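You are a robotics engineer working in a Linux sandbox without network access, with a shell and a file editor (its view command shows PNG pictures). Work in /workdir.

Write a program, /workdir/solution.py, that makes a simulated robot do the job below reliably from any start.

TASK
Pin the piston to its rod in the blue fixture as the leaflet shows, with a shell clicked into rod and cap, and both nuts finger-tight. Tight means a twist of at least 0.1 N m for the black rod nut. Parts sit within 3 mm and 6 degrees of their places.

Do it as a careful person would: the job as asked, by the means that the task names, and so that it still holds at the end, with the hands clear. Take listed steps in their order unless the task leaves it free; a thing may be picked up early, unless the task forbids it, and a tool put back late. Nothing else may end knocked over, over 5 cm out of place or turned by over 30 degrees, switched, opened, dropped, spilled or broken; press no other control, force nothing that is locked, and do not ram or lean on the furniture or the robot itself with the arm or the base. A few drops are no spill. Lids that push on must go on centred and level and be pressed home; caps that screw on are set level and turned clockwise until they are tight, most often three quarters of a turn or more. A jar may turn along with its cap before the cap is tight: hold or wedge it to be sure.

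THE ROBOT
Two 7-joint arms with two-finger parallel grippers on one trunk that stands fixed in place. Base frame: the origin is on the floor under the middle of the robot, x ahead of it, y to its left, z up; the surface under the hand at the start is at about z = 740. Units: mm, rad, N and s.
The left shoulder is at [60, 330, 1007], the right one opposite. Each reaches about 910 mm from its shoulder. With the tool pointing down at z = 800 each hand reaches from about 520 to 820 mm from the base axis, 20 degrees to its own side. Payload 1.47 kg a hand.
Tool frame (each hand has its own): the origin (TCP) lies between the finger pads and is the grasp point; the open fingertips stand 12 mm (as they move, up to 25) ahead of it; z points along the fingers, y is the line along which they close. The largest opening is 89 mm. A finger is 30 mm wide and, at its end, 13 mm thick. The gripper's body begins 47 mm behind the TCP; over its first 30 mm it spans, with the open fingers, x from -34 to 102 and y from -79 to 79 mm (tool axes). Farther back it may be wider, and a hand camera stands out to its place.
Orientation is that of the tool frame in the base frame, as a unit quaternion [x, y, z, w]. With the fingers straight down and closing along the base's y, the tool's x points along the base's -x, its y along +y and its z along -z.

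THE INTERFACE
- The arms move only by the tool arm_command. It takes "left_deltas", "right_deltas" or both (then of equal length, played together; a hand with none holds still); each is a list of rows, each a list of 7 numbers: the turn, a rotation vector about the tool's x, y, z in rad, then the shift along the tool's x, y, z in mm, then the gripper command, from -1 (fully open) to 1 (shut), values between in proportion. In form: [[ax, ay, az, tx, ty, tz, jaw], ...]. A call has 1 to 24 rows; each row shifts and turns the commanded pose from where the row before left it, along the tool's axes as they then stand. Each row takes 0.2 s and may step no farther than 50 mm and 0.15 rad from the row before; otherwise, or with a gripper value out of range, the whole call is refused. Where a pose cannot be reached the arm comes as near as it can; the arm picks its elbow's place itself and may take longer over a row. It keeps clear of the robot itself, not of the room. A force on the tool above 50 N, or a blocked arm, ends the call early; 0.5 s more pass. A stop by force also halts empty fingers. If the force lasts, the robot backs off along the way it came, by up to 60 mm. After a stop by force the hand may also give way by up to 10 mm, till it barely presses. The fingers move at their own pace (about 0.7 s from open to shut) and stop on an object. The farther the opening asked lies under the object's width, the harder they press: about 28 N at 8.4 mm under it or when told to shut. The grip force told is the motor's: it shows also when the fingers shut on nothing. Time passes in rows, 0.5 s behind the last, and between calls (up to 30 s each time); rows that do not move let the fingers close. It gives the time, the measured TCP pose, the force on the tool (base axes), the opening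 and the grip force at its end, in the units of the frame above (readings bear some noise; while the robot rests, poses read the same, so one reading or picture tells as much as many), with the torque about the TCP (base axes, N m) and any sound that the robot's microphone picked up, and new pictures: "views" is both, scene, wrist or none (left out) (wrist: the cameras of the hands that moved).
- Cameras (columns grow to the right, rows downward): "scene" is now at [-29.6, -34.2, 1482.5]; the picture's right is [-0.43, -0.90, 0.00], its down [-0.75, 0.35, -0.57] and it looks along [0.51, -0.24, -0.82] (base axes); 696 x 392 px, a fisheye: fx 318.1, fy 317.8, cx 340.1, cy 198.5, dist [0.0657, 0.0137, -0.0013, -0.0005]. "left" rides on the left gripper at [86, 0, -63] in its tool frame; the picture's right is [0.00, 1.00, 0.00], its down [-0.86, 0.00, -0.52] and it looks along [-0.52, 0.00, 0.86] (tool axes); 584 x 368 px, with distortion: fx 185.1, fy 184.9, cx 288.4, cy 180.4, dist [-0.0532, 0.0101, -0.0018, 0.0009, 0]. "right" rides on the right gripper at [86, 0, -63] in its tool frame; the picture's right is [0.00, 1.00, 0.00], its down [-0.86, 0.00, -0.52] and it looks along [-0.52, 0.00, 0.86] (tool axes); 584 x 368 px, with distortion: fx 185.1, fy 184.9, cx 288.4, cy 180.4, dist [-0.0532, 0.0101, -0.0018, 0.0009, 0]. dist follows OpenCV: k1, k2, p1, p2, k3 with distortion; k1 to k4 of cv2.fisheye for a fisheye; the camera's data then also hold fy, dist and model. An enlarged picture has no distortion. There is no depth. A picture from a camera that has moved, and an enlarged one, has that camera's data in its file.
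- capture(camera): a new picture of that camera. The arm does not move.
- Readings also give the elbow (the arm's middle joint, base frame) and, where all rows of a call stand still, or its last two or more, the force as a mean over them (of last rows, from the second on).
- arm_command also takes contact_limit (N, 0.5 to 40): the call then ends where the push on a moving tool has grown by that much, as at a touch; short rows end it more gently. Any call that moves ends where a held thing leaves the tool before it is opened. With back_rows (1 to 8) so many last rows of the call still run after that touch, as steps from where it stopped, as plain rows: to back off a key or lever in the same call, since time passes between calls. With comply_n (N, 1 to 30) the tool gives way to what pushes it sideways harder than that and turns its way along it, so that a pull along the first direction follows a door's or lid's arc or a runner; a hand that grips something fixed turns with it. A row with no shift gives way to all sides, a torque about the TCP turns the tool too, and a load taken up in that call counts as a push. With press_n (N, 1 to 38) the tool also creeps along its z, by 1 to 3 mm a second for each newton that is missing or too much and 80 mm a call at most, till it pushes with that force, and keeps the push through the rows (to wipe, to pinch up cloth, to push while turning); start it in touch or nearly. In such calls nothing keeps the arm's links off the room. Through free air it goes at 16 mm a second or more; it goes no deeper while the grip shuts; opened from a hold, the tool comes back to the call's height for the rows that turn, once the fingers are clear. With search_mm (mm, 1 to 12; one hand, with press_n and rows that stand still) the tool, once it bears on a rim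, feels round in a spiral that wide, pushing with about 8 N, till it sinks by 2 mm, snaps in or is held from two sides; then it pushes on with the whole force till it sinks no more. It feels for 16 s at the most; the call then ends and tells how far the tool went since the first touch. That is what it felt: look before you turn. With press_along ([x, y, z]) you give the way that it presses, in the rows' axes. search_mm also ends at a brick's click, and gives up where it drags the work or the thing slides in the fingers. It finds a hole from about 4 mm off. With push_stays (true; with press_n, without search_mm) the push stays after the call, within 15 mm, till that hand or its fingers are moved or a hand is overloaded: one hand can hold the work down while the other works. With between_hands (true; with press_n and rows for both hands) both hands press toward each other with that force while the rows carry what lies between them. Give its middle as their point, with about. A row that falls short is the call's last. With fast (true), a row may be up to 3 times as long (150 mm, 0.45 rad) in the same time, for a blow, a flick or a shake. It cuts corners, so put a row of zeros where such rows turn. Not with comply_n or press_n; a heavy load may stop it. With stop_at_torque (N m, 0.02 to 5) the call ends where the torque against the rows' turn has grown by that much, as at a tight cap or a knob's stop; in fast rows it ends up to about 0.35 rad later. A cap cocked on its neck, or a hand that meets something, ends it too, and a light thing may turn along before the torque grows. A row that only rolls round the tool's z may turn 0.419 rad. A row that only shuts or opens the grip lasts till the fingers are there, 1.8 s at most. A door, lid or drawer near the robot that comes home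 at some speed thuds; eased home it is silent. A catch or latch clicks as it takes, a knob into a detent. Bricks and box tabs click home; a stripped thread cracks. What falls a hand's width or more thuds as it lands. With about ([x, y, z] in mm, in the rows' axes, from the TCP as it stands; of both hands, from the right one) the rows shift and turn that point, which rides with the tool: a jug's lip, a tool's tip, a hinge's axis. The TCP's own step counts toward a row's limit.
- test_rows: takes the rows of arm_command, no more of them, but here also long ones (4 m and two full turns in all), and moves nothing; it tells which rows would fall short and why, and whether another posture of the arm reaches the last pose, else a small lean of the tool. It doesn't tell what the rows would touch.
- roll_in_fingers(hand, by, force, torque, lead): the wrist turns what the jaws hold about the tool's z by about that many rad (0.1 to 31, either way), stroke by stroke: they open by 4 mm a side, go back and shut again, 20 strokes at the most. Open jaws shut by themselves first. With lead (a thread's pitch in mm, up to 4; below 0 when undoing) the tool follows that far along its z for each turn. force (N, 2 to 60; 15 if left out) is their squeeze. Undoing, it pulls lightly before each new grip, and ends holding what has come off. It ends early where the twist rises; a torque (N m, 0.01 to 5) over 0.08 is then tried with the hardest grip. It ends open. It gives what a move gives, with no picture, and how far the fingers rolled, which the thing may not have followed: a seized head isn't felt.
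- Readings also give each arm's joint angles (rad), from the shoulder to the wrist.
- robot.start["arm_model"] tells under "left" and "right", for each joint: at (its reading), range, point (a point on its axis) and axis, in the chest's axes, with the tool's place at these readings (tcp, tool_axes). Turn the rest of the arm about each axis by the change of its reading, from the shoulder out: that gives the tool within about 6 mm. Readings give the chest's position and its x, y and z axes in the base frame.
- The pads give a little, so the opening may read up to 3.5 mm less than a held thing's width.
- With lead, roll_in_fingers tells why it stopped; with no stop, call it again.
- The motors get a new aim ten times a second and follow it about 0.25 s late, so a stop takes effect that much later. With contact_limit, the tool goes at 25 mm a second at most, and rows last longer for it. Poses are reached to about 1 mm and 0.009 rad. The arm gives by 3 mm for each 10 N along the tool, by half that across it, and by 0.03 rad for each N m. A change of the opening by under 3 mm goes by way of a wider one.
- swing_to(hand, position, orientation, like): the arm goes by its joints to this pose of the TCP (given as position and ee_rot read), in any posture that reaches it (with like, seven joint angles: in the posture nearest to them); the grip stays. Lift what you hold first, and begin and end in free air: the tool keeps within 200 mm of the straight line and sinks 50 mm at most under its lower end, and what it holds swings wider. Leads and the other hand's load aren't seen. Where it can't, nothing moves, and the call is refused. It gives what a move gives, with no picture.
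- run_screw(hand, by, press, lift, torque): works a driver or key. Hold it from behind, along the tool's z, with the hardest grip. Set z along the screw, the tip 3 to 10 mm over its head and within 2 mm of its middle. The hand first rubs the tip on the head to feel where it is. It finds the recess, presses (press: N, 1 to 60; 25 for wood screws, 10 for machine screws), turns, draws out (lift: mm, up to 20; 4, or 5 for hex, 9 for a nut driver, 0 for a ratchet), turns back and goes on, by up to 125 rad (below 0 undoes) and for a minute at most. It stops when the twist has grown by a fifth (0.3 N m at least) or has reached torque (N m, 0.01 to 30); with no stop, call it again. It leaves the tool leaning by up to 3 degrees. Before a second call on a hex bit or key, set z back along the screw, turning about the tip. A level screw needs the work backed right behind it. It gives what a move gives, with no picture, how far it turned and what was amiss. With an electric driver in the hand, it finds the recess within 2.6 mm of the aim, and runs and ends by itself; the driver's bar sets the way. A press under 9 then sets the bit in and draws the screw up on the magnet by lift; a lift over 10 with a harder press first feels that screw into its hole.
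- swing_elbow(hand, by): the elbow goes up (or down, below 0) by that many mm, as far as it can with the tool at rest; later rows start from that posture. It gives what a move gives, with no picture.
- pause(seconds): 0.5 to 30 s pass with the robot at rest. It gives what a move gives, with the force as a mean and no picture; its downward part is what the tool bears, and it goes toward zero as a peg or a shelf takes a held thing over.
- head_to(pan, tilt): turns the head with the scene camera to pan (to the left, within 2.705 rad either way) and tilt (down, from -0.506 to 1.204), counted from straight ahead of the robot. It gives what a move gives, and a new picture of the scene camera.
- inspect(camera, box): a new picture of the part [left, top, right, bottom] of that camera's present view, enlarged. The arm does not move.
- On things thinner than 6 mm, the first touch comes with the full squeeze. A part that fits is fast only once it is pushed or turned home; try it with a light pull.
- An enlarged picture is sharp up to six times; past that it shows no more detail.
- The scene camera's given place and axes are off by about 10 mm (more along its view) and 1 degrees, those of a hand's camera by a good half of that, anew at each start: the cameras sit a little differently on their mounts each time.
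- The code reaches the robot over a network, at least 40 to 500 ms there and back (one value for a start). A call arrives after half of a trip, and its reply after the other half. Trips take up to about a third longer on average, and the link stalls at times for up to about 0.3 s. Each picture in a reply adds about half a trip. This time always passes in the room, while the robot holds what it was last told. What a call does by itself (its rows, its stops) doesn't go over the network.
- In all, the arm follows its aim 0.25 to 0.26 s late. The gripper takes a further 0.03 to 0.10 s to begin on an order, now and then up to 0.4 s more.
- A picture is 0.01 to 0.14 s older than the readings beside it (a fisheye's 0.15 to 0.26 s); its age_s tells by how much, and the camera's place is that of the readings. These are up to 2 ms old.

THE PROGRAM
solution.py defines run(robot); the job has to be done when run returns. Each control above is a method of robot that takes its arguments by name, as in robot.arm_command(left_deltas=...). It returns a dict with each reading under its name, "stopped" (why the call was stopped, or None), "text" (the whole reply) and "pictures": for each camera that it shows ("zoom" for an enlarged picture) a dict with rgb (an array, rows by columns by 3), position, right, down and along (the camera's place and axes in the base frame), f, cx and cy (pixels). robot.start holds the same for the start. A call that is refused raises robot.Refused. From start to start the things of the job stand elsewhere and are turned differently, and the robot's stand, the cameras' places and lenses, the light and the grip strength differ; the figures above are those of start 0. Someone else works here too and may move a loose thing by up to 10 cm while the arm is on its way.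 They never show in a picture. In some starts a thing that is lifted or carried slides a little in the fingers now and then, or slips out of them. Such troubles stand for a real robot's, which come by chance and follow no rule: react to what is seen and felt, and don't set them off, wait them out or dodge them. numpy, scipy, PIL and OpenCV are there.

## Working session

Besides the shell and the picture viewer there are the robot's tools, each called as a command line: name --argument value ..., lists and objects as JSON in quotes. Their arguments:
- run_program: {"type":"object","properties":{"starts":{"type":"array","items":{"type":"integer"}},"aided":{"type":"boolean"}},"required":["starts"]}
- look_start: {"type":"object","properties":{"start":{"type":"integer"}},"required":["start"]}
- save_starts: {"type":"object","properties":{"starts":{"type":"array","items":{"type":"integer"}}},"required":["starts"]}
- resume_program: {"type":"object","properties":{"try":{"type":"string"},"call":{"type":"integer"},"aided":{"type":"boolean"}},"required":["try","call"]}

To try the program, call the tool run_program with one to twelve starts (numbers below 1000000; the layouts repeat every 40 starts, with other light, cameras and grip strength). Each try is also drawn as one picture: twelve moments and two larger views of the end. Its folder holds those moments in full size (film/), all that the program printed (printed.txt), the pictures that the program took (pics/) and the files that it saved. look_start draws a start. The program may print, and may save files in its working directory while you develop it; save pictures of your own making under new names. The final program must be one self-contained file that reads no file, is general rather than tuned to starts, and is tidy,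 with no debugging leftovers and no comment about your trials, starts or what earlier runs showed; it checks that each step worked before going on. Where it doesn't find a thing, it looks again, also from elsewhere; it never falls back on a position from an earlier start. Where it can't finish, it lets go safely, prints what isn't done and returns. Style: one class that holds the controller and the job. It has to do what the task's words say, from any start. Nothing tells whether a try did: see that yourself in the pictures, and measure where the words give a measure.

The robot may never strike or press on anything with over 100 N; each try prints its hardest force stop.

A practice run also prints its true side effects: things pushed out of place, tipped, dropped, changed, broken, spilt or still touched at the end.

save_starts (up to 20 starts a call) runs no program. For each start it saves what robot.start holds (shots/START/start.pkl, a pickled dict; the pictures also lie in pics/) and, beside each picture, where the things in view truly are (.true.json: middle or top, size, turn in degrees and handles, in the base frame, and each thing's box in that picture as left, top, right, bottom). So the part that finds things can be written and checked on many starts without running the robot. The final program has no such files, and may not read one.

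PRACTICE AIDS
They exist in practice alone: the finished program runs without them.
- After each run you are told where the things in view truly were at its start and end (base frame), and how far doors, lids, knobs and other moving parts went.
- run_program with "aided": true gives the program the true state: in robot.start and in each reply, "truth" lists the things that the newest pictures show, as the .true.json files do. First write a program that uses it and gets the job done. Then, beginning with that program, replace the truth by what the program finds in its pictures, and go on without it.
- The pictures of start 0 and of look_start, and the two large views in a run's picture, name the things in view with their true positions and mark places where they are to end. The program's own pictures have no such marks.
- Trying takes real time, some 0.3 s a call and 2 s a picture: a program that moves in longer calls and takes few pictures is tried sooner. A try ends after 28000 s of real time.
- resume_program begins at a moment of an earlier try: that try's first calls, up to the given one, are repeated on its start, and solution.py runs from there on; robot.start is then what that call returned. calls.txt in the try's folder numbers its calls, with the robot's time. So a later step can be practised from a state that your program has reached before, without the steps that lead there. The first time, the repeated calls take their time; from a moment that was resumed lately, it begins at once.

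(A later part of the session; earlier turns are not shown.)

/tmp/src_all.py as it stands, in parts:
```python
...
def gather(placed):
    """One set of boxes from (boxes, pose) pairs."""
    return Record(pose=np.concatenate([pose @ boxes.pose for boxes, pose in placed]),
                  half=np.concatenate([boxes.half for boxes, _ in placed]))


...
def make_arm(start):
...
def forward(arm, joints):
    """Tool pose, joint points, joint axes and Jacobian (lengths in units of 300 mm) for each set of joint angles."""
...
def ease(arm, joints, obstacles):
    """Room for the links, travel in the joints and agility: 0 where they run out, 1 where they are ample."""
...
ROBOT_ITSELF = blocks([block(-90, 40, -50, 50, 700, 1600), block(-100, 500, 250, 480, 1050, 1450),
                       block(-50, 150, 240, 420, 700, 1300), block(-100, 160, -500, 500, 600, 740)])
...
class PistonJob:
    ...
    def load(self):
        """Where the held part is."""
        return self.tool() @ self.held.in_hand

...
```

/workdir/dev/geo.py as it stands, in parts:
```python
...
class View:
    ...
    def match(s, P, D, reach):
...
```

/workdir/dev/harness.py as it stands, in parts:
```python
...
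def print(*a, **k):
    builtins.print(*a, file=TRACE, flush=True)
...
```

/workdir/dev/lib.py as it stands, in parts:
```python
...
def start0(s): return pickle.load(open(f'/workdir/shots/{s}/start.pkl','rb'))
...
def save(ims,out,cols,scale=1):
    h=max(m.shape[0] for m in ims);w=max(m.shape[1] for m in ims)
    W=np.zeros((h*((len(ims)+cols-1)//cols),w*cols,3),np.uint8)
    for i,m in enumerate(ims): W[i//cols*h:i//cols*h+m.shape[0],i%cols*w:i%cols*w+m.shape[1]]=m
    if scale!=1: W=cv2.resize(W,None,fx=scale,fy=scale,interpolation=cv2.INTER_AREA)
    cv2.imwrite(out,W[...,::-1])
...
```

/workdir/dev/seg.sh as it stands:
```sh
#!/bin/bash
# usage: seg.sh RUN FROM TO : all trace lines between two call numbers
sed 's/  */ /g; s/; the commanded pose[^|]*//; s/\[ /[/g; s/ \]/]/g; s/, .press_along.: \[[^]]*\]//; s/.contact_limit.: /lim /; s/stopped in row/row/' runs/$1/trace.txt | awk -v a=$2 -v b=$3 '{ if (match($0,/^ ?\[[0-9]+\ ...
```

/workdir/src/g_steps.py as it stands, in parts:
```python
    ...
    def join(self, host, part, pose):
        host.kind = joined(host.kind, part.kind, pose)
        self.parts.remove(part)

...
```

```bash
cd /workdir && W=330 bash dev/seg.sh 027_start16 183 194; echo ...; W=250 bash dev/seg.sh 027_start16 230 238; echo ...; W=250 bash dev/seg.sh 027_start16 277 283; echo; grep REFUSED runs/027_start24/trace.txt | cut -c1-420; echo; W=200 bash dev/seg.sh 027_start7 566 575; ls runs/027_start16/pics | tail -14
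```

```text
 [183] t277 arm_c n2 at [9.75 176.32 84.41] F[0.2 0.7 -5.5] M[0.06 -0.16 0.] gap 79.8 
 [184] t278 swing n0 at [18.94 212.12 134.62] F[0.1 0.8 -4.4] M[0.04 -0.12 0.02] gap 79.8 dq 0.00 q [-0.31 0.66 0.94 1.71 -0.46 1.05 -2.72] 
 [185] t279 swing n0 at [19.52 238.82 181.72] F[-0.3 -0.1 -3.9] M[-0.01 -0.13 0.] gap 79.8 dq 0.01 q [-0.43 0.5 1.03 1.88 -0.38 0.77 -2.69] 
 [186] t280 swing n0 at [15.92 248.32 215.82] F[-0.4 -0.3 -4.6] M[-0.03 -0.09 0.] gap 79.8 dq 0.02 q [-0.56 0.33 1.12 2.07 -0.28 0.48 -2.68] 
 [187] t282 swing n0 at [9.82 242.01 232.22] F[0.5 -0.4 -4.8] M[-0.03 -0.06 0.03] gap 79.8 dq 0.04 q [-0.7 0.16 1.22 2.26 -0.21 0.18 -2.65] 
 [188] t283 swing n0 at [3.13 214.11 235.72] F[-0.1 -0.8 -4.7] M[-0.01 -0.06 -0.01] gap 79.8 dq 0.03 q [-0.76 -0.02 1.26 2.44 -0.07 -0.12 -2.68] 
 [189] t284 swing n0 at [-7.64 166.4 232.41] F[0.4 0. -5.5] M[-0.04 -0.02 -0.01] gap 79.8 dq 0.03 q [-0.89 -0.19 1.34 2.63 -0.01 -0.4 -2.64] 
 [190] t286 swing n0 at [-26.21 100.7 230.61] F[-1.4 -0.3 -4.4] M[-0.02 -0.01 0.] gap 79.8 dq 0.07 q [-1.03 -0.4 1.43 2.81 0.05 -0.68 -2.57] 
 REFUSED swing_to it found no way there; nothing moved {'position': [488.03, -240.672, 978.468], 'like': [-1.15, -0.529, 1.539, 2.997, 0.215, -0.986, -2.635], 'orientation': [0.002, 0.796, 0.002, 0.606]} from [-1.03 -0.4 1.43 2.81 0.05 -0.68 -2.57] [523.4 -170.7 970.9]
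 [191] t289 arm_c n4 at [-61.28 31.58 239.51] F[0.4 -0.8 -4.8] M[0. 0. 0.01] gap 79.8 
Trouble: a swing went astray (None).
== snapshot trouble191 call 191
 [192] t290 arm_c n1 at [-61.08 31.48 239.61] F[0.2 -0.3 -4.2] M[0.03 0.02 0.] gap 79.8 
>> hand rod share 0.96 n349 change [0.33 -0.03 -0.12 -0.11 -0.17 -0.13] at [-50.25 31.45 245.38 0.22 -0.52 0.42] [([-50.1, 30.8, 199.8], -90.0, 0)]
 [194] t294 arm_c n5 at [-62.05 -40.32 334.69] F[-0.1 -0.2 -4.5] M[0.04 0.05 -0.02] gap 79.8 
...
 [230] t347 swing n0 at [29.86 168.42 135.74] F[0.3 0.3 -5.1] M[-0.07 -0.12 0.01] gap 80.2 dq 0.02 q [0.05 0.35 0.32 1.92 0.16 0.76 -2.41] 
 [231] t349 swing n0 at [33.95 171.72 192.54] F[0.3 0.2 -5.2] M[-0.09 -0.07 -0.02] gap 80.2 dq 0.01 q [-0.11 0.16 0.51 2.14 0.17 0.46 -2.45] 
 [232] t350 swing n0 at [25.26 162.72 238.44] F[-0.3 0.7 -4.7] M[-0.07 -0.07 0.] gap 80.2 dq 0.17 q [-0.11 -0.03 0.53 2.34 0.18 0.17 -2.5] 
 [233] t351 swing n0 at [5.57 139.91 265.74] F[-0.1 0.4 -4.2] M[-0.03 -0.03 0.06] gap 80.2 dq 0.11 q [-0.42 -0.23 0.84 2.55 0.12 -0.12 -2.48] 
 [234] t352 swing n0 at [-23.22 106. 276.53] F[0.5 -0.4 -3.8] M[-0.03 0.04 -0.02] gap 80.2 dq 0.04 q [-0.6 -0.43 1.05 2.76 0.22 -0.42 -2.59] 
 REFUSED swing_to it found no way there; nothing moved {'position': [488.519, -210.591, 1017.493], 'like': [-0.751, -0.617, 1.239, 2.962, 0.28, -0.72, -2.675], 'orientation': [-0.0, 0.796, -0.0, 0.605]} from [-0.6 -0.43 1.05 2.76 0.22 -0.42 -2.59] [5
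 [235] t355 arm_c n3 at [-59.49 59.68 278.53] F[0.2 -1.7 -3.7] M[-0.01 0.03 0.03] gap 80.2 
 [236] t357 arm_c n4 at [-61.07 15.38 217.33] F[-0.5 0.8 -4.] M[0.06 0.03 -0.01] gap 80.2 right hand out of reach, approached as far as the arm can: row 4 (row 4: the arm would meet the robot's body; short by 23.0 mm and 0.0 rad)
 [237] t358 arm_c n1 at [-60.77 15.38 217.43] F[-0.1 -0.7 -5.] M[-0.01 0.03 0.01] gap 80.2 right hand out of reach, approached as far as the arm can: row 1 (row 1: the arm would meet the robot's body; short by 25.0 mm and 0.0 rad)
Trouble: the arm does not reach its aim.
== snapshot trouble237 call 237
 [238] t359 arm_c n1 at [-60.87 15.28 217.43] F[-0.5 0.1 -4.] M[0. 0.02 0.01] gap 80.2 
...
 [277] t426 swing n0 at [21.44 162.52 140.41] F[0.3 -0.2 -4.9] M[-0.1 -0.14 -0.01] gap 79.9 dq 0.01 q [0.04 0.32 0.32 1.96 0.16 0.77 -2.41] 
 [278] t428 swing n0 at [27.64 165.82 194.61] F[-1.1 0.4 -3.5] M[-0.1 -0.09 0.] gap 79.9 dq 0.08 q [-0.04 0.13 0.43 2.15 0.21 0.48 -2.49] 
 [279] t429 swing n0 at [20.04 157.62 237.71] F[0.7 0.4 -4.8] M[-0.1 -0.08 -0.03] gap 79.9 dq 0.04 q [-0.24 -0.06 0.65 2.36 0.18 0.17 -2.49] 
 [280] t430 swing n0 at [1.65 135.81 265.31] F[-0.5 0.3 -4.2] M[-0.07 -0.01 0.02] gap 79.9 dq 0.06 q [-0.41 -0.25 0.84 2.56 0.17 -0.12 -2.52] 
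 [281] t432 swing n0 at [-25.83 103.39 276.81] F[0.9 -0.1 -3.3] M[-0.02 0. -0.03] gap 79.9 dq 0.09 q [-0.62 -0.47 1.06 2.77 0.15 -0.42 -2.52] 
 REFUSED swing_to it found no way there; nothing moved {'position': [487.018, -210.56, 1017.546], 'like': [-0.752, -0.631, 1.24, 2.967, 0.271, -0.72, -2.656], 'orientation': [0.0, 0.795, -0.0, 0.606]} from [-0.62 -0.47 1.06 2.77 0.15 -0.42 -2.52] [52
 [282] t435 arm_c n3 at [-61.51 61.88 276.31] F[0.7 0.1 -0.4] M[0.04 -0.01 0.01] gap 0.1 heard: thud | row 3 : the held thing left the tool
Trouble: the rod has slipped.
== snapshot trouble282 call 282
 [283] t436 arm_c n1 at [-61.51 61.88 276.21] F[0.4 -0.3 0.5] M[-0.03 0.03 0.] gap 0.1 

   REFUSED swing_to it found no way there; nothing moved {'position': [476.74, -271.776, 937.864], 'like': [-2.105, -0.522, 2.406, 2.969, 0.276, -1.512, 0.397], 'orientation': [0.765, 0.004, 0.644, -0.003]} from [-2.21 -0.47  2.52  2.97  0.29 -1.52  0.32] [ 475.6 -270.9  938.9]
   REFUSED swing_to it found no way there; nothing moved {'position': [497.447, -255.248, 964.175], 'like': [-1.848, -0.495, 2.1, 2.936, 0.153, -1.382, 0.45], 'orientation': [0.762, 0.019, 0.646, -0.027]} from [-2.21 -0.47  2.52  2.97  0.29 -1.52  0.32] [ 475.7 -270.7  938.8]

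 [566] t795 arm_c n1 at [-164.27 50.44 42.52] F[0.5 0. 0.8] M[-0.01 -0.01 -0.02] gap 88.7 
 [567] t796 arm_c n1 at [-164.88 46.64 42.62] F[0.1 -1.1 -0.4] M[0. -0.04 -0.01] gap 88.7 
 glide err [0.18 0.02 0.37 -0.03 0.02 0.07]
 [568] t798 arm_c n7 {lim 5} at [-179.12 22.97 27.52] F[0.9 0.1 -0.1] M[-0.03 0.02 0.02] gap 88.7 
 [569] t800 arm_c n3 {lim 5} at [-179.82 20.37 25.32] F[-0.1 -0.2 0.3] M[0.01 -0.01 0.01] gap 88.7 
 [570] t801 arm_c n1 at [-180.22 20.27 25.72] F[0. 0.3 0.4] M[0.01 -0.01 0.03] gap 79.9 
 [571] t802 arm_c n3 at [-178.92 20.47 65.62] F[0.9 -0.2 -0.1] M[0.01 -0.03 0.02] gap 79.9 
>> hand cap share 0.54 n566 change [-2.03 -5.91 -3.89 -0.13 4.16 0.68] at [-178.08 10.34 69.3 -2.82 3.75 59.66] [([-186.2, 9.1, 14.7], 150.0, 0)]
>> wide cap share 0.55 n624 change [-35.55 0.63 22.15 -0.07 13.44 0.28] at [-186.18 9.2 29.27 -7.41 12.33 59.63] [([-186.2, 9.1, 14.7], 150.0, 0)]
>> hand cap share 0.55 n626 change [-0.6 0.05 1. 0. 0.05 -0.2] at [-186.23 9.23 29.09 -7.3 12.23 59.76] [([-186.2, 9.1, 14.7], 150.0, 0)]
Trouble: the cap lies badly in the hand.
== snapshot trouble574 call 574
 [575] t809 arm_c n1 at [-179.03 20.27 64.52] F[-0.2 -0.9 -1.8] M[-0.02 0.06 -0.01] gap 0.0 row 1 : the held thing left the tool
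376_zoom.json
376_zoom.png
377_zoom.json
377_zoom.png
378_zoom.json
378_zoom.png
381_zoom.json
381_zoom.png
382_zoom.json
382_zoom.png
383_zoom.json
383_zoom.png
384_zoom.json
384_zoom.png
```

```bash
cd /workdir && cat > /tmp/a1.py <<'E'
exec(open('/workdir/dev/lib.py').read())
import re
arm=make_arm(start0(16))
print(arm.points, arm.limits.T)
def show(q,tag=''):
    T,P,A,_=forward(arm,np.array([q])); P=P[0]
    print(tag,np.array(q),'elbow',P[3].round(),'wrist',P[4].round(),'fl',P[6].round(),'tcp',T[0,:3,3].round(), ease(arm,np.array([q]),gather([(ROBOT_ITSELF,np.eye(4))])).ravel())
for q in ([-1.15,-0.529,1.539,2.997,0.215,-0.986,-2.635],[-0.751,-0.617,1.239,2.962,0.28,-0.72,-2.675],[-2.105,-0.522,2.406,2.969,0.276,-1.512,0.397],[-1.848,-0.495,2.1,2.936,0.153,-1.382,0.45]): show(q,'REF')
for q in ([-1.03,-0.4,1.43,2.81,0.05,-0.68,-2.57],[-0.62,-0.47,1.06,2.77,0.15,-0.42,-2.52],[-2.21,-0.47,2.52,2.97,0.29,-1.52,0.32]): show(q,'ok ')
Q=[]
for f in glob.glob('runs/02[3-7]_*/trace.txt'):
    for l in open(f):
        m=re.search(r'dq \S+ q \[([^]]*)\]',l)
        if m: Q.append([float(x) for x in m[1].split()])
Q=np.array(Q); print(len(Q)); np.save('/tmp/Q.npy',Q)
k=Q[:,3]>2.85; print(k.sum())
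for q in Q[k][np.argsort(-Q[k][:,3])][:28]: show(q)
E
python3 /tmp/a1.py; W=300 bash dev/seg.sh 027_start16 235 237 | head -3; sed -n '/^ *236 /p;/^ *237 /p' runs/027_start16/calls.txt | cut -c1-300
```

```text
[[  60.23 -329.88 1006.9 ]
 [  60.23 -329.88 1006.9 ]
 [ -68.25 -121.83 1168.3 ]
 [ -40.15 -136.82 1210.1 ]
 [ 196.33 -336.12 1376.5 ]
 [ 196.33 -336.12 1376.5 ]
 [ 251.06 -388.9  1279.5 ]] [[-3.05 -2.02 -3.05 -0.05 -3.05 -1.66 -3.05]
 [ 3.05  2.06  3.05  3.16  3.05  3.11  3.05]]
REF [-1.15 -0.53  1.54  3.    0.21 -0.99 -2.63] elbow [  48. -175. 1261.] wrist [ 232. -277.  980.] fl [ 344. -241. 1018.] tcp [ 488. -241.  978.] [1.   0.09 0.43]
REF [-0.75 -0.62  1.24  2.96  0.28 -0.72 -2.67] elbow [ -20. -187. 1256.] wrist [ 232. -245. 1018.] fl [ 344. -211. 1057.] tcp [ 488. -211. 1017.] [1.25 0.17 0.7 ]
REF [-2.1  -0.52  2.41  2.97  0.28 -1.51  0.4 ] elbow [ 182. -193. 1241.] wrist [ 222. -303.  911.] fl [ 329. -273.  963.] tcp [ 477. -272.  938.] [0.63 0.06 1.06]
REF [-1.85 -0.49  2.1   2.94  0.15 -1.38  0.45] elbow [ 148. -186. 1252.] wrist [ 246. -304.  936.] fl [ 350. -265.  988.] tcp [ 498. -255.  964.] [0.84 0.23 0.81]
ok  [-1.03 -0.4   1.43  2.81  0.05 -0.68 -2.57] elbow [  50. -211. 1280.] wrist [ 279. -237. 1015.] fl [ 390. -189. 1036.] tcp [ 524. -169.  971.] [1.73 0.51 0.48]
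ok  [-0.62 -0.47  1.06  2.77  0.15 -0.42 -2.52] elbow [  -3. -229. 1280.] wrist [ 274. -215. 1064.] fl [ 390. -178. 1084.] tcp [ 523. -165. 1017.] [1.96 0.6  0.73]
ok  [-2.21 -0.47  2.52  2.97  0.29 -1.52  0.32] elbow [ 187. -211. 1249.] wrist [ 220. -297.  910.] fl [ 328. -272.  964.] tcp [ 476. -271.  938.] [0.62 0.04 1.12]
3237
28
 [ 0.37 -0.1  -0.05  3.    0.36 -0.56 -0.04] elbow [  83. -324. 1304.] wrist [ 231. -273.  990.] fl [ 354. -275.  975.] tcp [ 460. -269.  869.] [1.04 0.09 0.43]
 [ 1.48  0.83 -1.34  3.   -0.46 -1.04  1.15] elbow [ 131. -111. 1196.] wrist [ 233. -344.  953.] fl [ 330. -277.  918.] tcp [ 439. -273.  816.] [0.7  0.09 0.75]
 [ 0.3  -0.6  -0.    3.   -0.01  0.59  0.01] elbow [ -56. -366. 1278.] wrist [ 219. -281. 1078.] fl [ 305. -254.  994.] tcp [ 327. -248.  846.] [1.25 0.09 2.13]
 [ 0.37 -0.1  -0.06  2.94  0.35 -0.57 -0.04] elbow [  83. -325. 1304.] wrist [ 249. -269. 1000.] fl [ 372. -271.  993.] tcp [ 485. -264.  895.] [1.39 0.22 0.46]
 [ 1.46  0.79 -1.32  2.94 -0.43 -1.04  1.09] elbow [ 135. -120. 1204.] wrist [ 252. -336.  953.] fl [ 349. -266.  927.] tcp [ 464. -255.  831.] [0.85 0.22 0.86]
 [ 0.31 -0.6  -0.01  2.94 -0.01  0.6   0.  ] elbow [ -56. -368. 1278.] wrist [ 230. -277. 1096.] fl [ 320. -249. 1016.] tcp [ 348. -240.  869.] [1.6  0.22 2.39]
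 [ 0.69  0.02 -0.43  2.92  0.34 -0.49 -0.09] elbow [ 115. -313. 1299.] wrist [ 256. -278.  979.] fl [ 376. -285.  952.] tcp [ 471. -285.  836.] [1.52 0.26 0.27]
 [ 0.07  0.29  0.23  2.92 -0.17 -0.92 -0.1 ] elbow [ 192. -309. 1273.] wrist [ 239. -271.  927.] fl [ 350. -216.  923.] tcp [ 449. -158.  827.] [1.34 0.26 1.12]
 [ 0.36 -0.1  -0.05  2.92  0.35 -0.57 -0.04] elbow [  83. -324. 1304.] wrist [ 255. -267. 1003.] fl [ 378. -270.  999.] tcp [ 493. -261.  903.] [1.51 0.26 0.46]
 [ 1.46  0.76 -1.32  2.92 -0.42 -1.01  1.07] elbow [ 134. -125. 1210.] wrist [ 258. -332.  955.] fl [ 357. -262.  930.] tcp [ 473. -251.  835.] [0.91 0.26 0.88]
 [ 0.3  -0.6  -0.01  2.92 -0.    0.6  -0.  ] elbow [ -56. -367. 1278.] wrist [ 234. -278. 1102.] fl [ 325. -250. 1024.] tcp [ 357. -240.  878.] [1.73 0.26 2.39]
 [ 1.44  0.72 -1.29  2.91 -0.4  -1.    1.02] elbow [ 137. -134. 1218.] wrist [ 261. -328.  952.] fl [ 360. -259.  930.] tcp [ 476. -245.  836.] [1.06 0.29 0.89]
 [-1.62 -1.71  1.26  2.91 -0.57 -1.46 -1.33] elbow [124. -40. 982.] wrist [ 256. -353. 1073.] fl [ 345. -279. 1029.] tcp [ 489. -279.  990.] [-0.27  0.17  1.34]
 [ 0.31 -0.6  -0.01  2.9  -0.01  0.6   0.01] elbow [ -56. -368. 1278.] wrist [ 237. -275. 1108.] fl [ 329. -246. 1032.] tcp [ 364. -235.  887.] [1.84 0.31 2.39]
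 [-1.58 -0.48  1.79  2.9   0.04 -1.25  0.51] elbow [ 113. -185. 1262.] wrist [ 265. -301.  967.] fl [ 367. -255. 1019.] tcp [ 514. -237.  996.] [1.04 0.31 0.56]
 [ 0.37 -0.09 -0.06  2.9   0.34 -0.58 -0.03] elbow [  85. -323. 1303.] wrist [ 261. -265. 1005.] fl [ 384. -267. 1003.] tcp [ 501. -258.  910.] [1.64 0.31 0.48]
 [ 0.64  0.29 -0.64  2.88 -0.12 -0.85 -2.91] elbow [ 179. -281. 1276.] wrist [ 266. -337.  940.] fl [ 388. -321.  934.] tcp [ 503. -321.  838.] [1.61 0.05 0.99]
 [ 0.17 -0.32  0.06  2.88 -2.54  0.73 -0.04] elbow [  18. -334. 1302.] wrist [ 265. -281. 1058.] fl [ 338. -271.  959.] tcp [ 478. -298.  912.] [1.69 0.35 1.44]
 [ 1.45  0.73 -1.29  2.88 -0.39 -1.    1.03] elbow [ 135. -131. 1216.] wrist [ 270. -322.  954.] fl [ 369. -251.  934.] tcp [ 487. -235.  843.] [1.   0.35 0.96]
 [ 0.3  -0.6  -0.    2.87 -0.01  0.6   0.01] elbow [ -56. -366. 1278.] wrist [ 242. -274. 1117.] fl [ 336. -244. 1044.] tcp [ 375. -233.  900.] [2.02 0.38 2.38]
 [ 0.08 -0.36  0.17  2.87 -2.24  0.67  0.09] elbow [   5. -325. 1299.] wrist [ 264. -276. 1068.] fl [ 336. -265.  969.] tcp [ 467. -312.  912.] [1.64 0.38 1.34]
 [-1.32 -0.4   1.49  2.87 -0.07 -1.11  0.51] elbow [  84. -210. 1278.] wrist [ 277. -297.  999.] fl [ 378. -249. 1051.] tcp [ 524. -226. 1026.] [1.25 0.38 0.33]
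 [ 0.37 -0.1  -0.06  2.87  0.35 -0.57 -0.04] elbow [  83. -325. 1304.] wrist [ 269. -263. 1013.] fl [ 392. -265. 1014.] tcp [ 512. -255.  924.] [1.8  0.38 0.46]
 [ 0.45 -0.1   0.02  2.86  0.86 -0.39 -0.46] elbow [  80. -319. 1304.] wrist [ 259. -229. 1015.] fl [ 373. -262.  984.] tcp [ 470. -261.  870.] [1.52 0.4  0.03]
 [-0.06 -0.01  0.54  2.86  0.73 -0.46 -0.29] elbow [ 104. -305. 1300.] wrist [ 257. -227.  994.] fl [ 376. -249.  968.] tcp [ 473. -250.  853.] [1.6 0.4 0.2]
 [ 0.72  0.05 -0.45  2.86  0.62 -0.47 -0.29] elbow [ 122. -306. 1297.] wrist [ 274. -271.  982.] fl [ 388. -307.  955.] tcp [ 481. -325.  839.] [1.67 0.4  0.2 ]
 [ 0.48 -0.1  -0.02  2.86  0.85 -0.39 -0.45] elbow [  81. -320. 1304.] wrist [ 260. -231. 1015.] fl [ 374. -264.  984.] tcp [ 471. -264.  870.] [1.53 0.4  0.03]
 [ 0.51  0.16 -0.75  2.86 -0.32 -0.82 -1.82] elbow [ 152. -320. 1290.] wrist [ 272. -385.  967.] fl [ 395. -373.  971.] tcp [ 517. -377.  884.] [1.65 0.4  0.79]
 [235] t355 arm_c n3 at [-59.49 59.68 278.53] F[0.2 -1.7 -3.7] M[-0.01 0.03 0.03] gap 80.2 
 [236] t357 arm_c n4 at [-61.07 15.38 217.33] F[-0.5 0.8 -4.] M[0.06 0.03 -0.01] gap 80.2 right hand out of reach, approached as far as the arm can: row 4 (row 4: the arm would meet the robot's body; short by 23.0 mm and 0.0 rad)
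 [237] t358 arm_c n1 at [-60.77 15.38 217.43] F[-0.1 -0.7 -5.] M[-0.01 0.03 0.01] gap 80.2 right hand out of reach, approached as far as the arm can: row 1 (row 1: the arm would meet the robot's body; short by 25.0 mm and 0.0 rad)
236 357.4 s arm_command
237 358.3 s arm_command
```

```bash
cd /workdir && cat > /tmp/a2.py <<'E'
exec(open('/workdir/dev/lib.py').read())
arm=make_arm(start0(16)); Q=np.load('/tmp/Q.npy')
R=np.array([[-1.15,-0.529,1.539,2.997,0.215,-0.986,-2.635],[-0.751,-0.617,1.239,2.962,0.28,-0.72,-2.675],[-2.105,-0.522,2.406,2.969,0.276,-1.512,0.397],[-1.848,-0.495,2.1,2.936,0.153,-1.382,0.45],[-2.21,-0.47,2.52,2.97,0.29,-1.52,0.32]])
def d(Q,s):
    T,P,A,_=forward(arm,Q); w=P[:,4]
    L=np.stack([w-b*A[:,4] for b in (0,40,80,120,160)]+[w-40*A[:,5],w+25*A[:,5]],1)
    return norm(L-(P[:,0]+s*A[:,1])[:,None],axis=2).min(1)
for s in (-70,70):
    a=d(Q,s); print(s,'refused',d(R,s),'accepted',np.sort(a)[:14]); print(Q[np.argsort(a)[:4]])
E
python3 /tmp/a2.py
```

```text
-70 refused [241.2  247.78 231.99 250.48 227.03] accepted [105.08 123.02 128.83 132.55 141.23 149.9  154.23 161.27 163.48 164.58 164.99 165.23 165.47 166.12]
[[ 1.48  0.83 -1.34  3.   -0.46 -1.04  1.15]
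 [ 1.46  0.79 -1.32  2.94 -0.43 -1.04  1.09]
 [ 1.46  0.76 -1.32  2.92 -0.42 -1.01  1.07]
 [ 1.44  0.72 -1.29  2.91 -0.4  -1.    1.02]]
70 refused [103.04 119.24 134.85 134.95 140.66] accepted [129.41 133.97 140.54 154.28 156.9  156.96 158.65 161.16 165.94 169.2  169.9  170.72 171.02 171.98]
[[-1.62 -1.71  1.26  2.91 -0.57 -1.46 -1.33]
 [-1.58 -0.48  1.79  2.9   0.04 -1.25  0.51]
 [-1.32 -0.4   1.49  2.87 -0.07 -1.11  0.51]
 [-1.64 -1.52  1.35  2.83 -0.29 -1.32 -1.32]]
```

```bash
cd /workdir && python3 - <<'E'
import cv2,glob,numpy as np
fs=sorted(glob.glob('runs/027_start16/pics/*_zoom.png'))[-4:]
ims=[cv2.imread(f) for f in fs]; print([i.shape for i in ims])
h=max(i.shape[0] for i in ims); w=max(i.shape[1] for i in ims)
W=np.zeros((2*h,2*w,3),np.uint8)
for k,i in enumerate(ims): W[k//2*h:k//2*h+i.shape[0],k%2*w:k%2*w+i.shape[1]]=i
cv2.imwrite('/tmp/v.png',cv2.resize(W,None,fx=1100/W.shape[1],fy=1100/W.shape[1],interpolation=cv2.INTER_AREA))
E
ls runs/027_start16/film | tail -3
```

```text
[(372, 584, 3), (372, 584, 3), (372, 584, 3), (372, 584, 3)]
09_346s.png
10_436s.png
11_514s.png
```

View /tmp/v.png

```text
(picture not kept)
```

```bash
cd /workdir && cat src/c_vision.py
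```

```text
# ---------------------------------------------------------------- pictures

def colour_channels(rgb):
    """Brightness, redness and yellowness, on scales that make differences independent of the exposure."""
    light = np.log(cv2.GaussianBlur(rgb.astype(np.float32), (0, 0), 0.8) + 20)
    return np.dstack([light.mean(2), 2 * (light[..., 0] - light[..., 1]), 2 * (light[..., 1] - light[..., 2])])


def make_view(picture, correction, gap):
    """A picture of the hand's camera, with the corrected camera pose."""
    given = squared(picture['position'], [picture[axis] for axis in ('right', 'down', 'along')])
    return Record(rgb=picture['rgb'], channels=colour_channels(picture['rgb']), f=picture['f'],
                  centre=(picture['cx'], picture['cy']), bend=picture.get('dist'), given=given,
                  camera=given @ correction, tool=given @ inv(CAMERA), gap=round(gap, 1), ridges={})


def project(view, points):
    local = apply(inv(view.camera), points)
    flat = local[..., :2] / np.maximum(local[..., 2:], 1e-3)
    if view.bend is not None:
        square = np.minimum((flat ** 2).sum(-1, keepdims=True), 9)
        flat = flat * (1 + view.bend[0] * square + view.bend[1] * square ** 2)
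    return flat * view.f + view.centre


def inside(view, pixels, border=4):
    return ((pixels > border) & (pixels < np.array(view.rgb.shape[1::-1]) - 1 - border)).all(-1)


def sample(image, pixels, how=cv2.INTER_LINEAR):
    pixels = pixels.astype(np.float32)
    return cv2.remap(image, pixels[..., 0], pixels[..., 1], how, borderMode=cv2.BORDER_REPLICATE)


def magnification(view, point):
    """Pixels for each mm at that point."""
    return view.f / max(apply(inv(view.camera), point)[Z], 20)


def expected_edges(view, shape, pose, step, screens):
    """Where the shape's edges should show: their points, pixels and normals in the picture."""
    points, directions = outline(shape, pose, view.camera[:3, 3], step, screens)
    pixels = project(view, points)
    along = project(view, points + 0.1 * directions) - pixels
    normals = along[:, ::-1] * (-1, 1) / np.maximum(norm(along, axis=1), 1e-9)[:, None]
    keep = inside(view, pixels)
    return points[keep], pixels[keep], normals[keep]


def nearest_edges(view, pixels, normals, reach):
    """For each expected edge: how far along its normal the likeliest real one lies, and how strong that is."""
    steps = np.arange(-int(reach) - 3, int(reach) + 4)
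    across = pixels[:, None] + steps[:, None] * normals[:, None]
    along = normals[:, None, ::-1] * (1.5, -1.5)
    profile = sum(sample(view.channels, across + side * along, cv2.INTER_CUBIC) for side in (-1, 0, 1)) / 3
    slope = norm(profile[:, 2:] - profile[:, :-2], axis=2) / 2
    before, here, after = slope[:, :-2], slope[:, 1:-1], slope[:, 2:]
    peak = (here >= before) & (here > after) & (here > 0.012)
    place = np.where(peak, steps[2:-2] + 0.5 * (before - after) / np.minimum(before - 2 * here + after, -1e-9), 0)
    merit = peak * np.minimum(here, 0.1) ** 0.7 * np.exp(-2 * (place / reach) ** 2)
    best = np.arange(len(pixels)), merit.argmax(1)
    return place[best], here[best] * peak[best]


def ridge_maps(view, shrink):
    """Edge strength in twelve directions, in a picture shrunk by that factor."""
    if shrink not in view.ridges:
        small = cv2.GaussianBlur(view.channels, (0, 0), 0.5 * shrink)[::shrink, ::shrink]
        down, right = np.gradient(small, axis=(0, 1))
        slopes = np.array([norm(np.cos(a) * right + np.sin(a) * down, axis=2) for a in np.arange(12) * np.pi / 12])
        ridges = np.maximum(slopes - 1.5 * np.roll(slopes, 6, axis=0) - 0.01, 0)
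        view.ridges[shrink] = (ridges / (ridges + 0.06)).astype(np.float32)
    return view.ridges[shrink]


def slide(view, shape, pose, reach, screens=(), plane=None):
    """Slides the shape (within the plane that has this normal) to where its edges fit best. Gives pose and merit."""
    middle = apply(pose, shape.points.mean(0))
    scale = magnification(view, middle)
    shrink = max(2, int(round(0.8 * scale)))
    size = norm(np.ptp(shape.points, axis=0))
    _, pixels, normals = expected_edges(view, shape, pose, max(1.5, size / 30), screens)
    if len(pixels) < 12:
        return pose, 0.0
    ridges, span = ridge_maps(view, shrink), int(reach * scale / shrink) + 1
    columns, rows = np.round(pixels / shrink).astype(int).T
    directions = np.round(np.arctan2(normals[:, 1], normals[:, 0]) * 12 / np.pi).astype(int) % 12
    total = np.zeros((2 * span + 1, 2 * span + 1), np.float32)
    for direction, row, column in zip(directions, rows, columns):
        top, left = max(0, span - row), max(0, span - column)
        window = ridges[direction, row - span + top:row + span + 1, column - span + left:column + span + 1]
        total[top:top + window.shape[0], left:left + window.shape[1]] += window
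    row, column = np.unravel_index(total.argmax(), total.shape)
    pixel = project(view, middle) + shrink * np.array([column - span, row - span])
    eye, ray = view.camera[:3, 3], view.camera[:3, :3] @ np.r_[(pixel - view.centre) / view.f, 1]
    plane = ray if plane is None else plane
    return frame(eye + ray * ((middle - eye) @ plane) / (ray @ plane) - middle) @ pose, total.max() / len(pixels)


def fit(views, shape, pose, spread, screens=(), basis=None, reaches=(1.6, 0.9, 0.5, 0.4)):
    """Refines a pose on the edges in the views.

    spread tells how far (mm, degrees) the pose may be off along and about the axes of basis. The result holds the
    pose, the share of the expected edges that were found, how many there were, and the weight of the measurement.
    """
    middle = apply(pose, shape.points.mean(0))
    basis = frame(middle) if basis is None else basis
    prior = np.diag(1 / np.r_[spread[:3], np.radians(spread[3:])] ** 2)
    size = norm(np.ptp(shape.points, axis=0))
    step, credit = np.clip(size / 70, 0.5, 2), min(12 * size, 1500)
    total, result = np.zeros(6), Record(pose=pose, share=0.0, count=0, weight=np.zeros((6, 6)))
    for reach in reaches:
        slopes, misses, strengths, limits = [], [], [], []
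        for view in views:
            points, pixels, normals = expected_edges(view, shape, result.pose, step, screens(view))
            if len(points) < 12:
                continue
            scale = magnification(view, middle)
            miss, strength = nearest_edges(view, pixels, normals, max(reach * scale, 2))
            local = apply(inv(view.camera), points)
            push = np.c_[normals, -(normals * local[:, :2]).sum(1) / local[:, 2]] * view.f / local[:, 2:] / scale
            push = push @ view.camera[:3, :3].T @ basis[:3, :3]
            slopes.append(np.c_[push, np.cross(apply(inv(basis), points), push)])
            misses.append(miss / scale)
            strengths.append(strength)
            limits.append(np.full(len(miss), max(0.45, 1.3 / scale)))
        if not slopes:
            return result
        slopes, misses, strengths, limits = map(np.concatenate, (slopes, misses, strengths, limits))
        change = np.zeros(6)
        for _ in range(5):
            trust = np.minimum(strengths / 0.06, 1) / (1 + ((misses - slopes @ change) / (reach / 2.5)) ** 2)
            weighted = slopes.T * trust * credit / max(len(trust), 100)
            change = np.linalg.solve(weighted @ slopes + prior, weighted @ misses - prior @ total)
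        total += change
        found = (strengths > 0.02) & (abs(misses - slopes @ change) < limits)
        result = Record(pose=basis @ twist(total) @ inv(basis) @ pose, share=found.mean(), count=len(found),
                        weight=weighted @ slopes)
    return result


def find_mat(view):
    """Where the fixture stands, judged by the red mat; None if no mat shows."""
    cell, rim = 4, 8
    xs, ys = np.arange(100, 1000, cell), np.arange(-900, 300, cell)
    points = np.stack(np.broadcast_arrays(xs[:, None], ys, TABLE), -1)
    pixels = project(view, points)
    light, red, _ = np.moveaxis(sample(view.channels, pixels), -1, 0)
    votes = np.where(red > 0.4, 1, -1) * (inside(view, pixels) & (light > np.log(55)))
    mat = np.ones(((MAT[1] - MAT[0]) // cell, (MAT[3] - MAT[2]) // cell))
    pattern = np.pad(mat, rim, constant_values=-1).astype(np.float32)
    merit = cv2.matchTemplate(votes.astype(np.float32), pattern, cv2.TM_CCORR)
    i, j = np.unravel_index(merit.argmax(), merit.shape)
    return shift(xs[i + rim] - MAT[0], ys[j + rim] - MAT[2], TABLE) if merit.max() > 0.35 * mat.size else None


def solve_camera(sightings, fingers, bench):
    """The camera's true place on the hand and the fixture's pose, from fits of the fixture and the fingers.

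    Each fit is a (view, result) pair whose weight refers to the axes of the thing that was fitted.
    """
    def whitener(result, noise):
        scatter = inv(result.weight + 1e-3 * np.eye(6)) + np.diag(np.repeat(noise, 3) ** 2)
        return inv(np.linalg.cholesky(scatter))

    def errors(values):
        correction, fixture = twist(values[:6]), bench @ twist(values[6:])
        rows = [values / np.array([8, 8, 8, 0.015, 0.015, 0.015, 50, 50, 0.3, 1e-4, 1e-4, 0.05])]
        for pairs, noise in ((sightings, (0.3, 0.0007)), (fingers, (0.1, 0.002))):
            for view, result in pairs:
                seen = view.given @ correction @ inv(view.camera) @ result.pose
                rows.append(whitener(result, noise) @ untwist(inv(view.tool if pairs is fingers else fixture) @ seen))
        return np.concatenate(rows)

    bench = frame((*bench[:2, 3], TABLE)) @ turn(Z, np.degrees(untwist(bench)[5]))
    values = np.zeros(12)
    for _ in range(4):
        now = errors(values)
        slopes = np.array([errors(values + 1e-5 * unit) - now for unit in np.eye(12)]).T / 1e-5
        values -= np.linalg.lstsq(slopes, now, rcond=None)[0]
    return twist(values[:6]), bench @ twist(values[6:]), np.sqrt(np.mean(errors(values) ** 2))


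def join_views(views):
    """One picture made of enlarged ones that were taken from the same place."""
    f = max(view.f for view in views)
    corners = np.concatenate([(np.array([(0, 0), view.rgb.shape[1::-1]]) - view.centre) * f / view.f for view in views])
    centre, size = -corners.min(0), tuple(np.ptp(corners, axis=0).astype(int).tolist())
    total = 0
    for view in views:
        scale = f / view.f
        rows, columns = (np.minimum(np.arange(n), np.arange(n)[::-1]) + 1e-3 for n in view.rgb.shape[:2])
        weighted = np.dstack([view.rgb, np.ones(view.rgb.shape[:2])]) * np.minimum(rows[:, None], columns)[..., None]
        total = total + cv2.warpAffine(weighted, np.c_[scale * np.eye(2), centre - scale * np.array(view.centre)], size)
    rgb = (total[..., :3] / np.maximum(total[..., 3:], 1e-6)).astype(np.uint8)
    return Record(**{**vars(views[0]), 'rgb': rgb, 'channels': colour_channels(rgb), 'f': f, 'centre': centre,
                     'ridges': {}})


def silhouette(view, shape, pose, grow):
    """A window of the picture, the pixels in it that the shape covers, and these grown by so many pixels."""
    pixels = np.round(project(view, apply(pose, shape.points))).astype(np.int32)
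    low = np.clip(pixels.min(0) - grow, 0, np.array(view.rgb.shape[1::-1]) - 1)
    high = np.clip(pixels.max(0) + grow + 1, low + 1, view.rgb.shape[1::-1])
    mask = np.zeros((high - low)[::-1], np.uint8)
    for corners in (pixels - low).astype(np.int32)[shape.faces]:
        cv2.fillConvexPoly(mask, corners, 1)
    return np.s_[low[1]:high[1], low[0]:high[0]], mask > 0, cv2.dilate(mask, np.ones((2 * grow + 1,) * 2)) > 0


def blank_out(maps, view, shape, pose):
    window, _, grown = silhouette(view, shape, pose, 3)
    for marks in maps.values():
        marks[window] &= ~grown


def on_plane(view, pixels, level):
    """Where the rays through the pixels meet a level plane."""
    rays = np.insert((pixels - view.centre) / view.f, 2, 1, axis=-1) @ view.camera[:3, :3].T
    return view.camera[:3, 3] + rays * (level - view.camera[Z, 3]) / np.minimum(rays[..., 2:], -1e-3)


def colour_maps(view, bench):
    """Where steel and copper stand out against the table, and where they could."""
    pixels = np.dstack(np.indices(view.rgb.shape[:2])[::-1])
    x, y, _ = np.moveaxis(apply(inv(bench), on_plane(view, pixels, bench[Z, 3])), -1, 0)
    free = (view.rgb.any(-1) & (x > MAT[0] + 2) & (x < MAT[1] - 2) & (y > MAT[2] + 2)
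            & (y < np.where(abs(x) < 43, 316, 276)))
    on_mat, beside = free & (y < MAT[3] - 2), free & (y > MAT[3] + 18)
    mat = np.median(view.channels[on_mat & (view.channels[..., 1] > 0.4)], 0)
    light, red, yellow = np.moveaxis(view.channels - mat, -1, 0)
    dark = light < (np.median(light[beside]) if beside.any() else 0.4) - 0.25
    copper = free & (red > -0.4) & (yellow > 0.27)
    shown = on_mat | (free & dark) | copper
    steel = shown & (red < -0.35)
    return dict(steel=steel, copper=copper, both=steel | copper, shown=shown)


def judge(view, kind, pose, maps, screens):
    """Fits a part that stands on something level, and rates how well its edges and its colour are borne out."""
    result = fit([view], kind.shape, pose, (3, 3, 0.2, 0.2, 0.2, 6), lambda _: screens,
                 reaches=(*np.geomspace(max(3, kind.size / 30), 2, 3), 1.3, 1))
    window, body, grown = silhouette(view, kind.shape, result.pose, 6)
    colour, shown, rim = maps[kind.colour][window], maps['shown'][window], grown & ~body
    cover = (colour & body).sum() / max((shown & body).sum(), 0.5 * body.sum(), 1)
    result.merit = result.share * cover * (1 - (colour & rim).sum() / max(rim.sum(), 1))
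    return result


def candidates(view, kind, maps, screens, level):
    """Likely poses of a part on the table, in any of the ways that it can rest."""
    size = kind.size * view.f / (view.camera[Z, 3] - level)
    near, around = (cv2.blur(maps[kind.colour].astype(np.float32), (int(share * size),) * 2) for share in (0.6, 1.4))
    density = near - around
    for _ in range(kind.spots):
        row, column = np.unravel_index(density.argmax(), density.shape)
        if density[row, column] < 0.04:
            return
        cv2.circle(density, (int(column), int(row)), int(0.6 * size), 0, -1)
        for rank, rest in enumerate(kind.rests):
            middle = apply(rest, kind.middle)
            spot = on_plane(view, np.array([column, row]), level + middle[Z]) - (0, 0, middle[Z])
            tries = [slide(view, kind.shape, frame(spot) @ turn(Z, yaw) @ shift(*-middle[:2]) @ rest, 0.3 * kind.size,
                           screens, plane=np.eye(3)[Z]) for yaw in headings(kind, rest, min(15, 900 / kind.size))]
            for pose, _ in sorted(tries, key=lambda found: -found[1])[:2]:
                yield pose, rank
```

```bash
cd /workdir && cat > /tmp/a3.py <<'E'
import re,glob,numpy as np
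tot=0
for f in sorted(glob.glob('runs/02[0-37]_*/trace.txt')):
    L=open(f).read().split('\n'); g=None; picks=0; out=[]; name=''
    for l in L:
        m=re.match(r' *\[(\d+)\] t(\d+) (\S+) n(\d+).* at \[([^]]*)\] F.* gap (\S+)',l)
        if l.startswith('>> plan'): name=l.split()[2]
        if m:
            t=int(m[2]); p=np.array([float(x) for x in m[5].split()]); gap=float(m[6])
            if g is not None: g['len']+=np.linalg.norm(p-g['p']); g['p']=p; g['t']=t
            last=(t,p,gap)
        if l.startswith('>> see') : g=None
        if m and m[3]=='arm_c' and m[4]=='1' and g is None and 'prev' in dir() and prev[2]-gap>6 and gap>5 and p[2]<70: g=dict(t0=t,t=t,p=p,len=0); picks+=1
        if m: prev=last
        if 'has slipped' in l and g: out.append(f"{name} t+{g['t']-g['t0']} len {g['len']:.0f} at {g['p'].round()}"); g=None
        if 'has slid' in l: out.append(name+' slid')
    tot+=picks
    print(f.split('/')[1],picks,' ; '.join(out))
print(tot)
E
python3 /tmp/a3.py
```

```text
020_start0 5 
020_start13 8 
020_start20 12 
020_start3 5 shell t+5 len 343 at [-39.   0. 226.] ; shell t+12 len 231 at [-138.   -2.   40.]
020_start36 12 cap t+14 len 181 at [-206.   16.   65.]
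020_start6 11 
021_start6 2 
022_start6 2 
023_start1 16 
023_start15 1 
023_start16 6 
023_start19 12 
023_start2 9 
023_start21 11 piston t+7 len 119 at [-78.  -1.  81.]
023_start24 14 
023_start4 11 cap t+9 len 87 at [-110.  148.  111.]
023_start5 10 pin t+2 len 17 at [-102.  -99.   66.]
023_start7 3 piston t+11 len 387 at [-90.   1.  98.]
023_start8 8 
023_start9 1 
027_start15 12 
027_start16 5 rod t+14 len 363 at [-62.  62. 276.]
027_start23 12 piston t+2 len 41 at [ -36. -137.   78.]
027_start24 11 
027_start26 12 
027_start27 12 
027_start28 3 pin t+11 len 175 at [-108. -134.  211.]
027_start29 4 pin t+11 len 196 at [-118. -119.  187.]
027_start31 12 rod t+6 len 141 at [-84. 101. 137.]
027_start7 17 cap t+10 len 368 at [ -19. -140.   65.] ; pin t+21 len 525 at [-123.  -12.   90.] ; shell t+6 len 292 at [-33.   8. 225.] ; shell t+6 len 236 at [ -4.   3. 228.] ; shell slid
027_start8 11 
027_start9 11 
281
```

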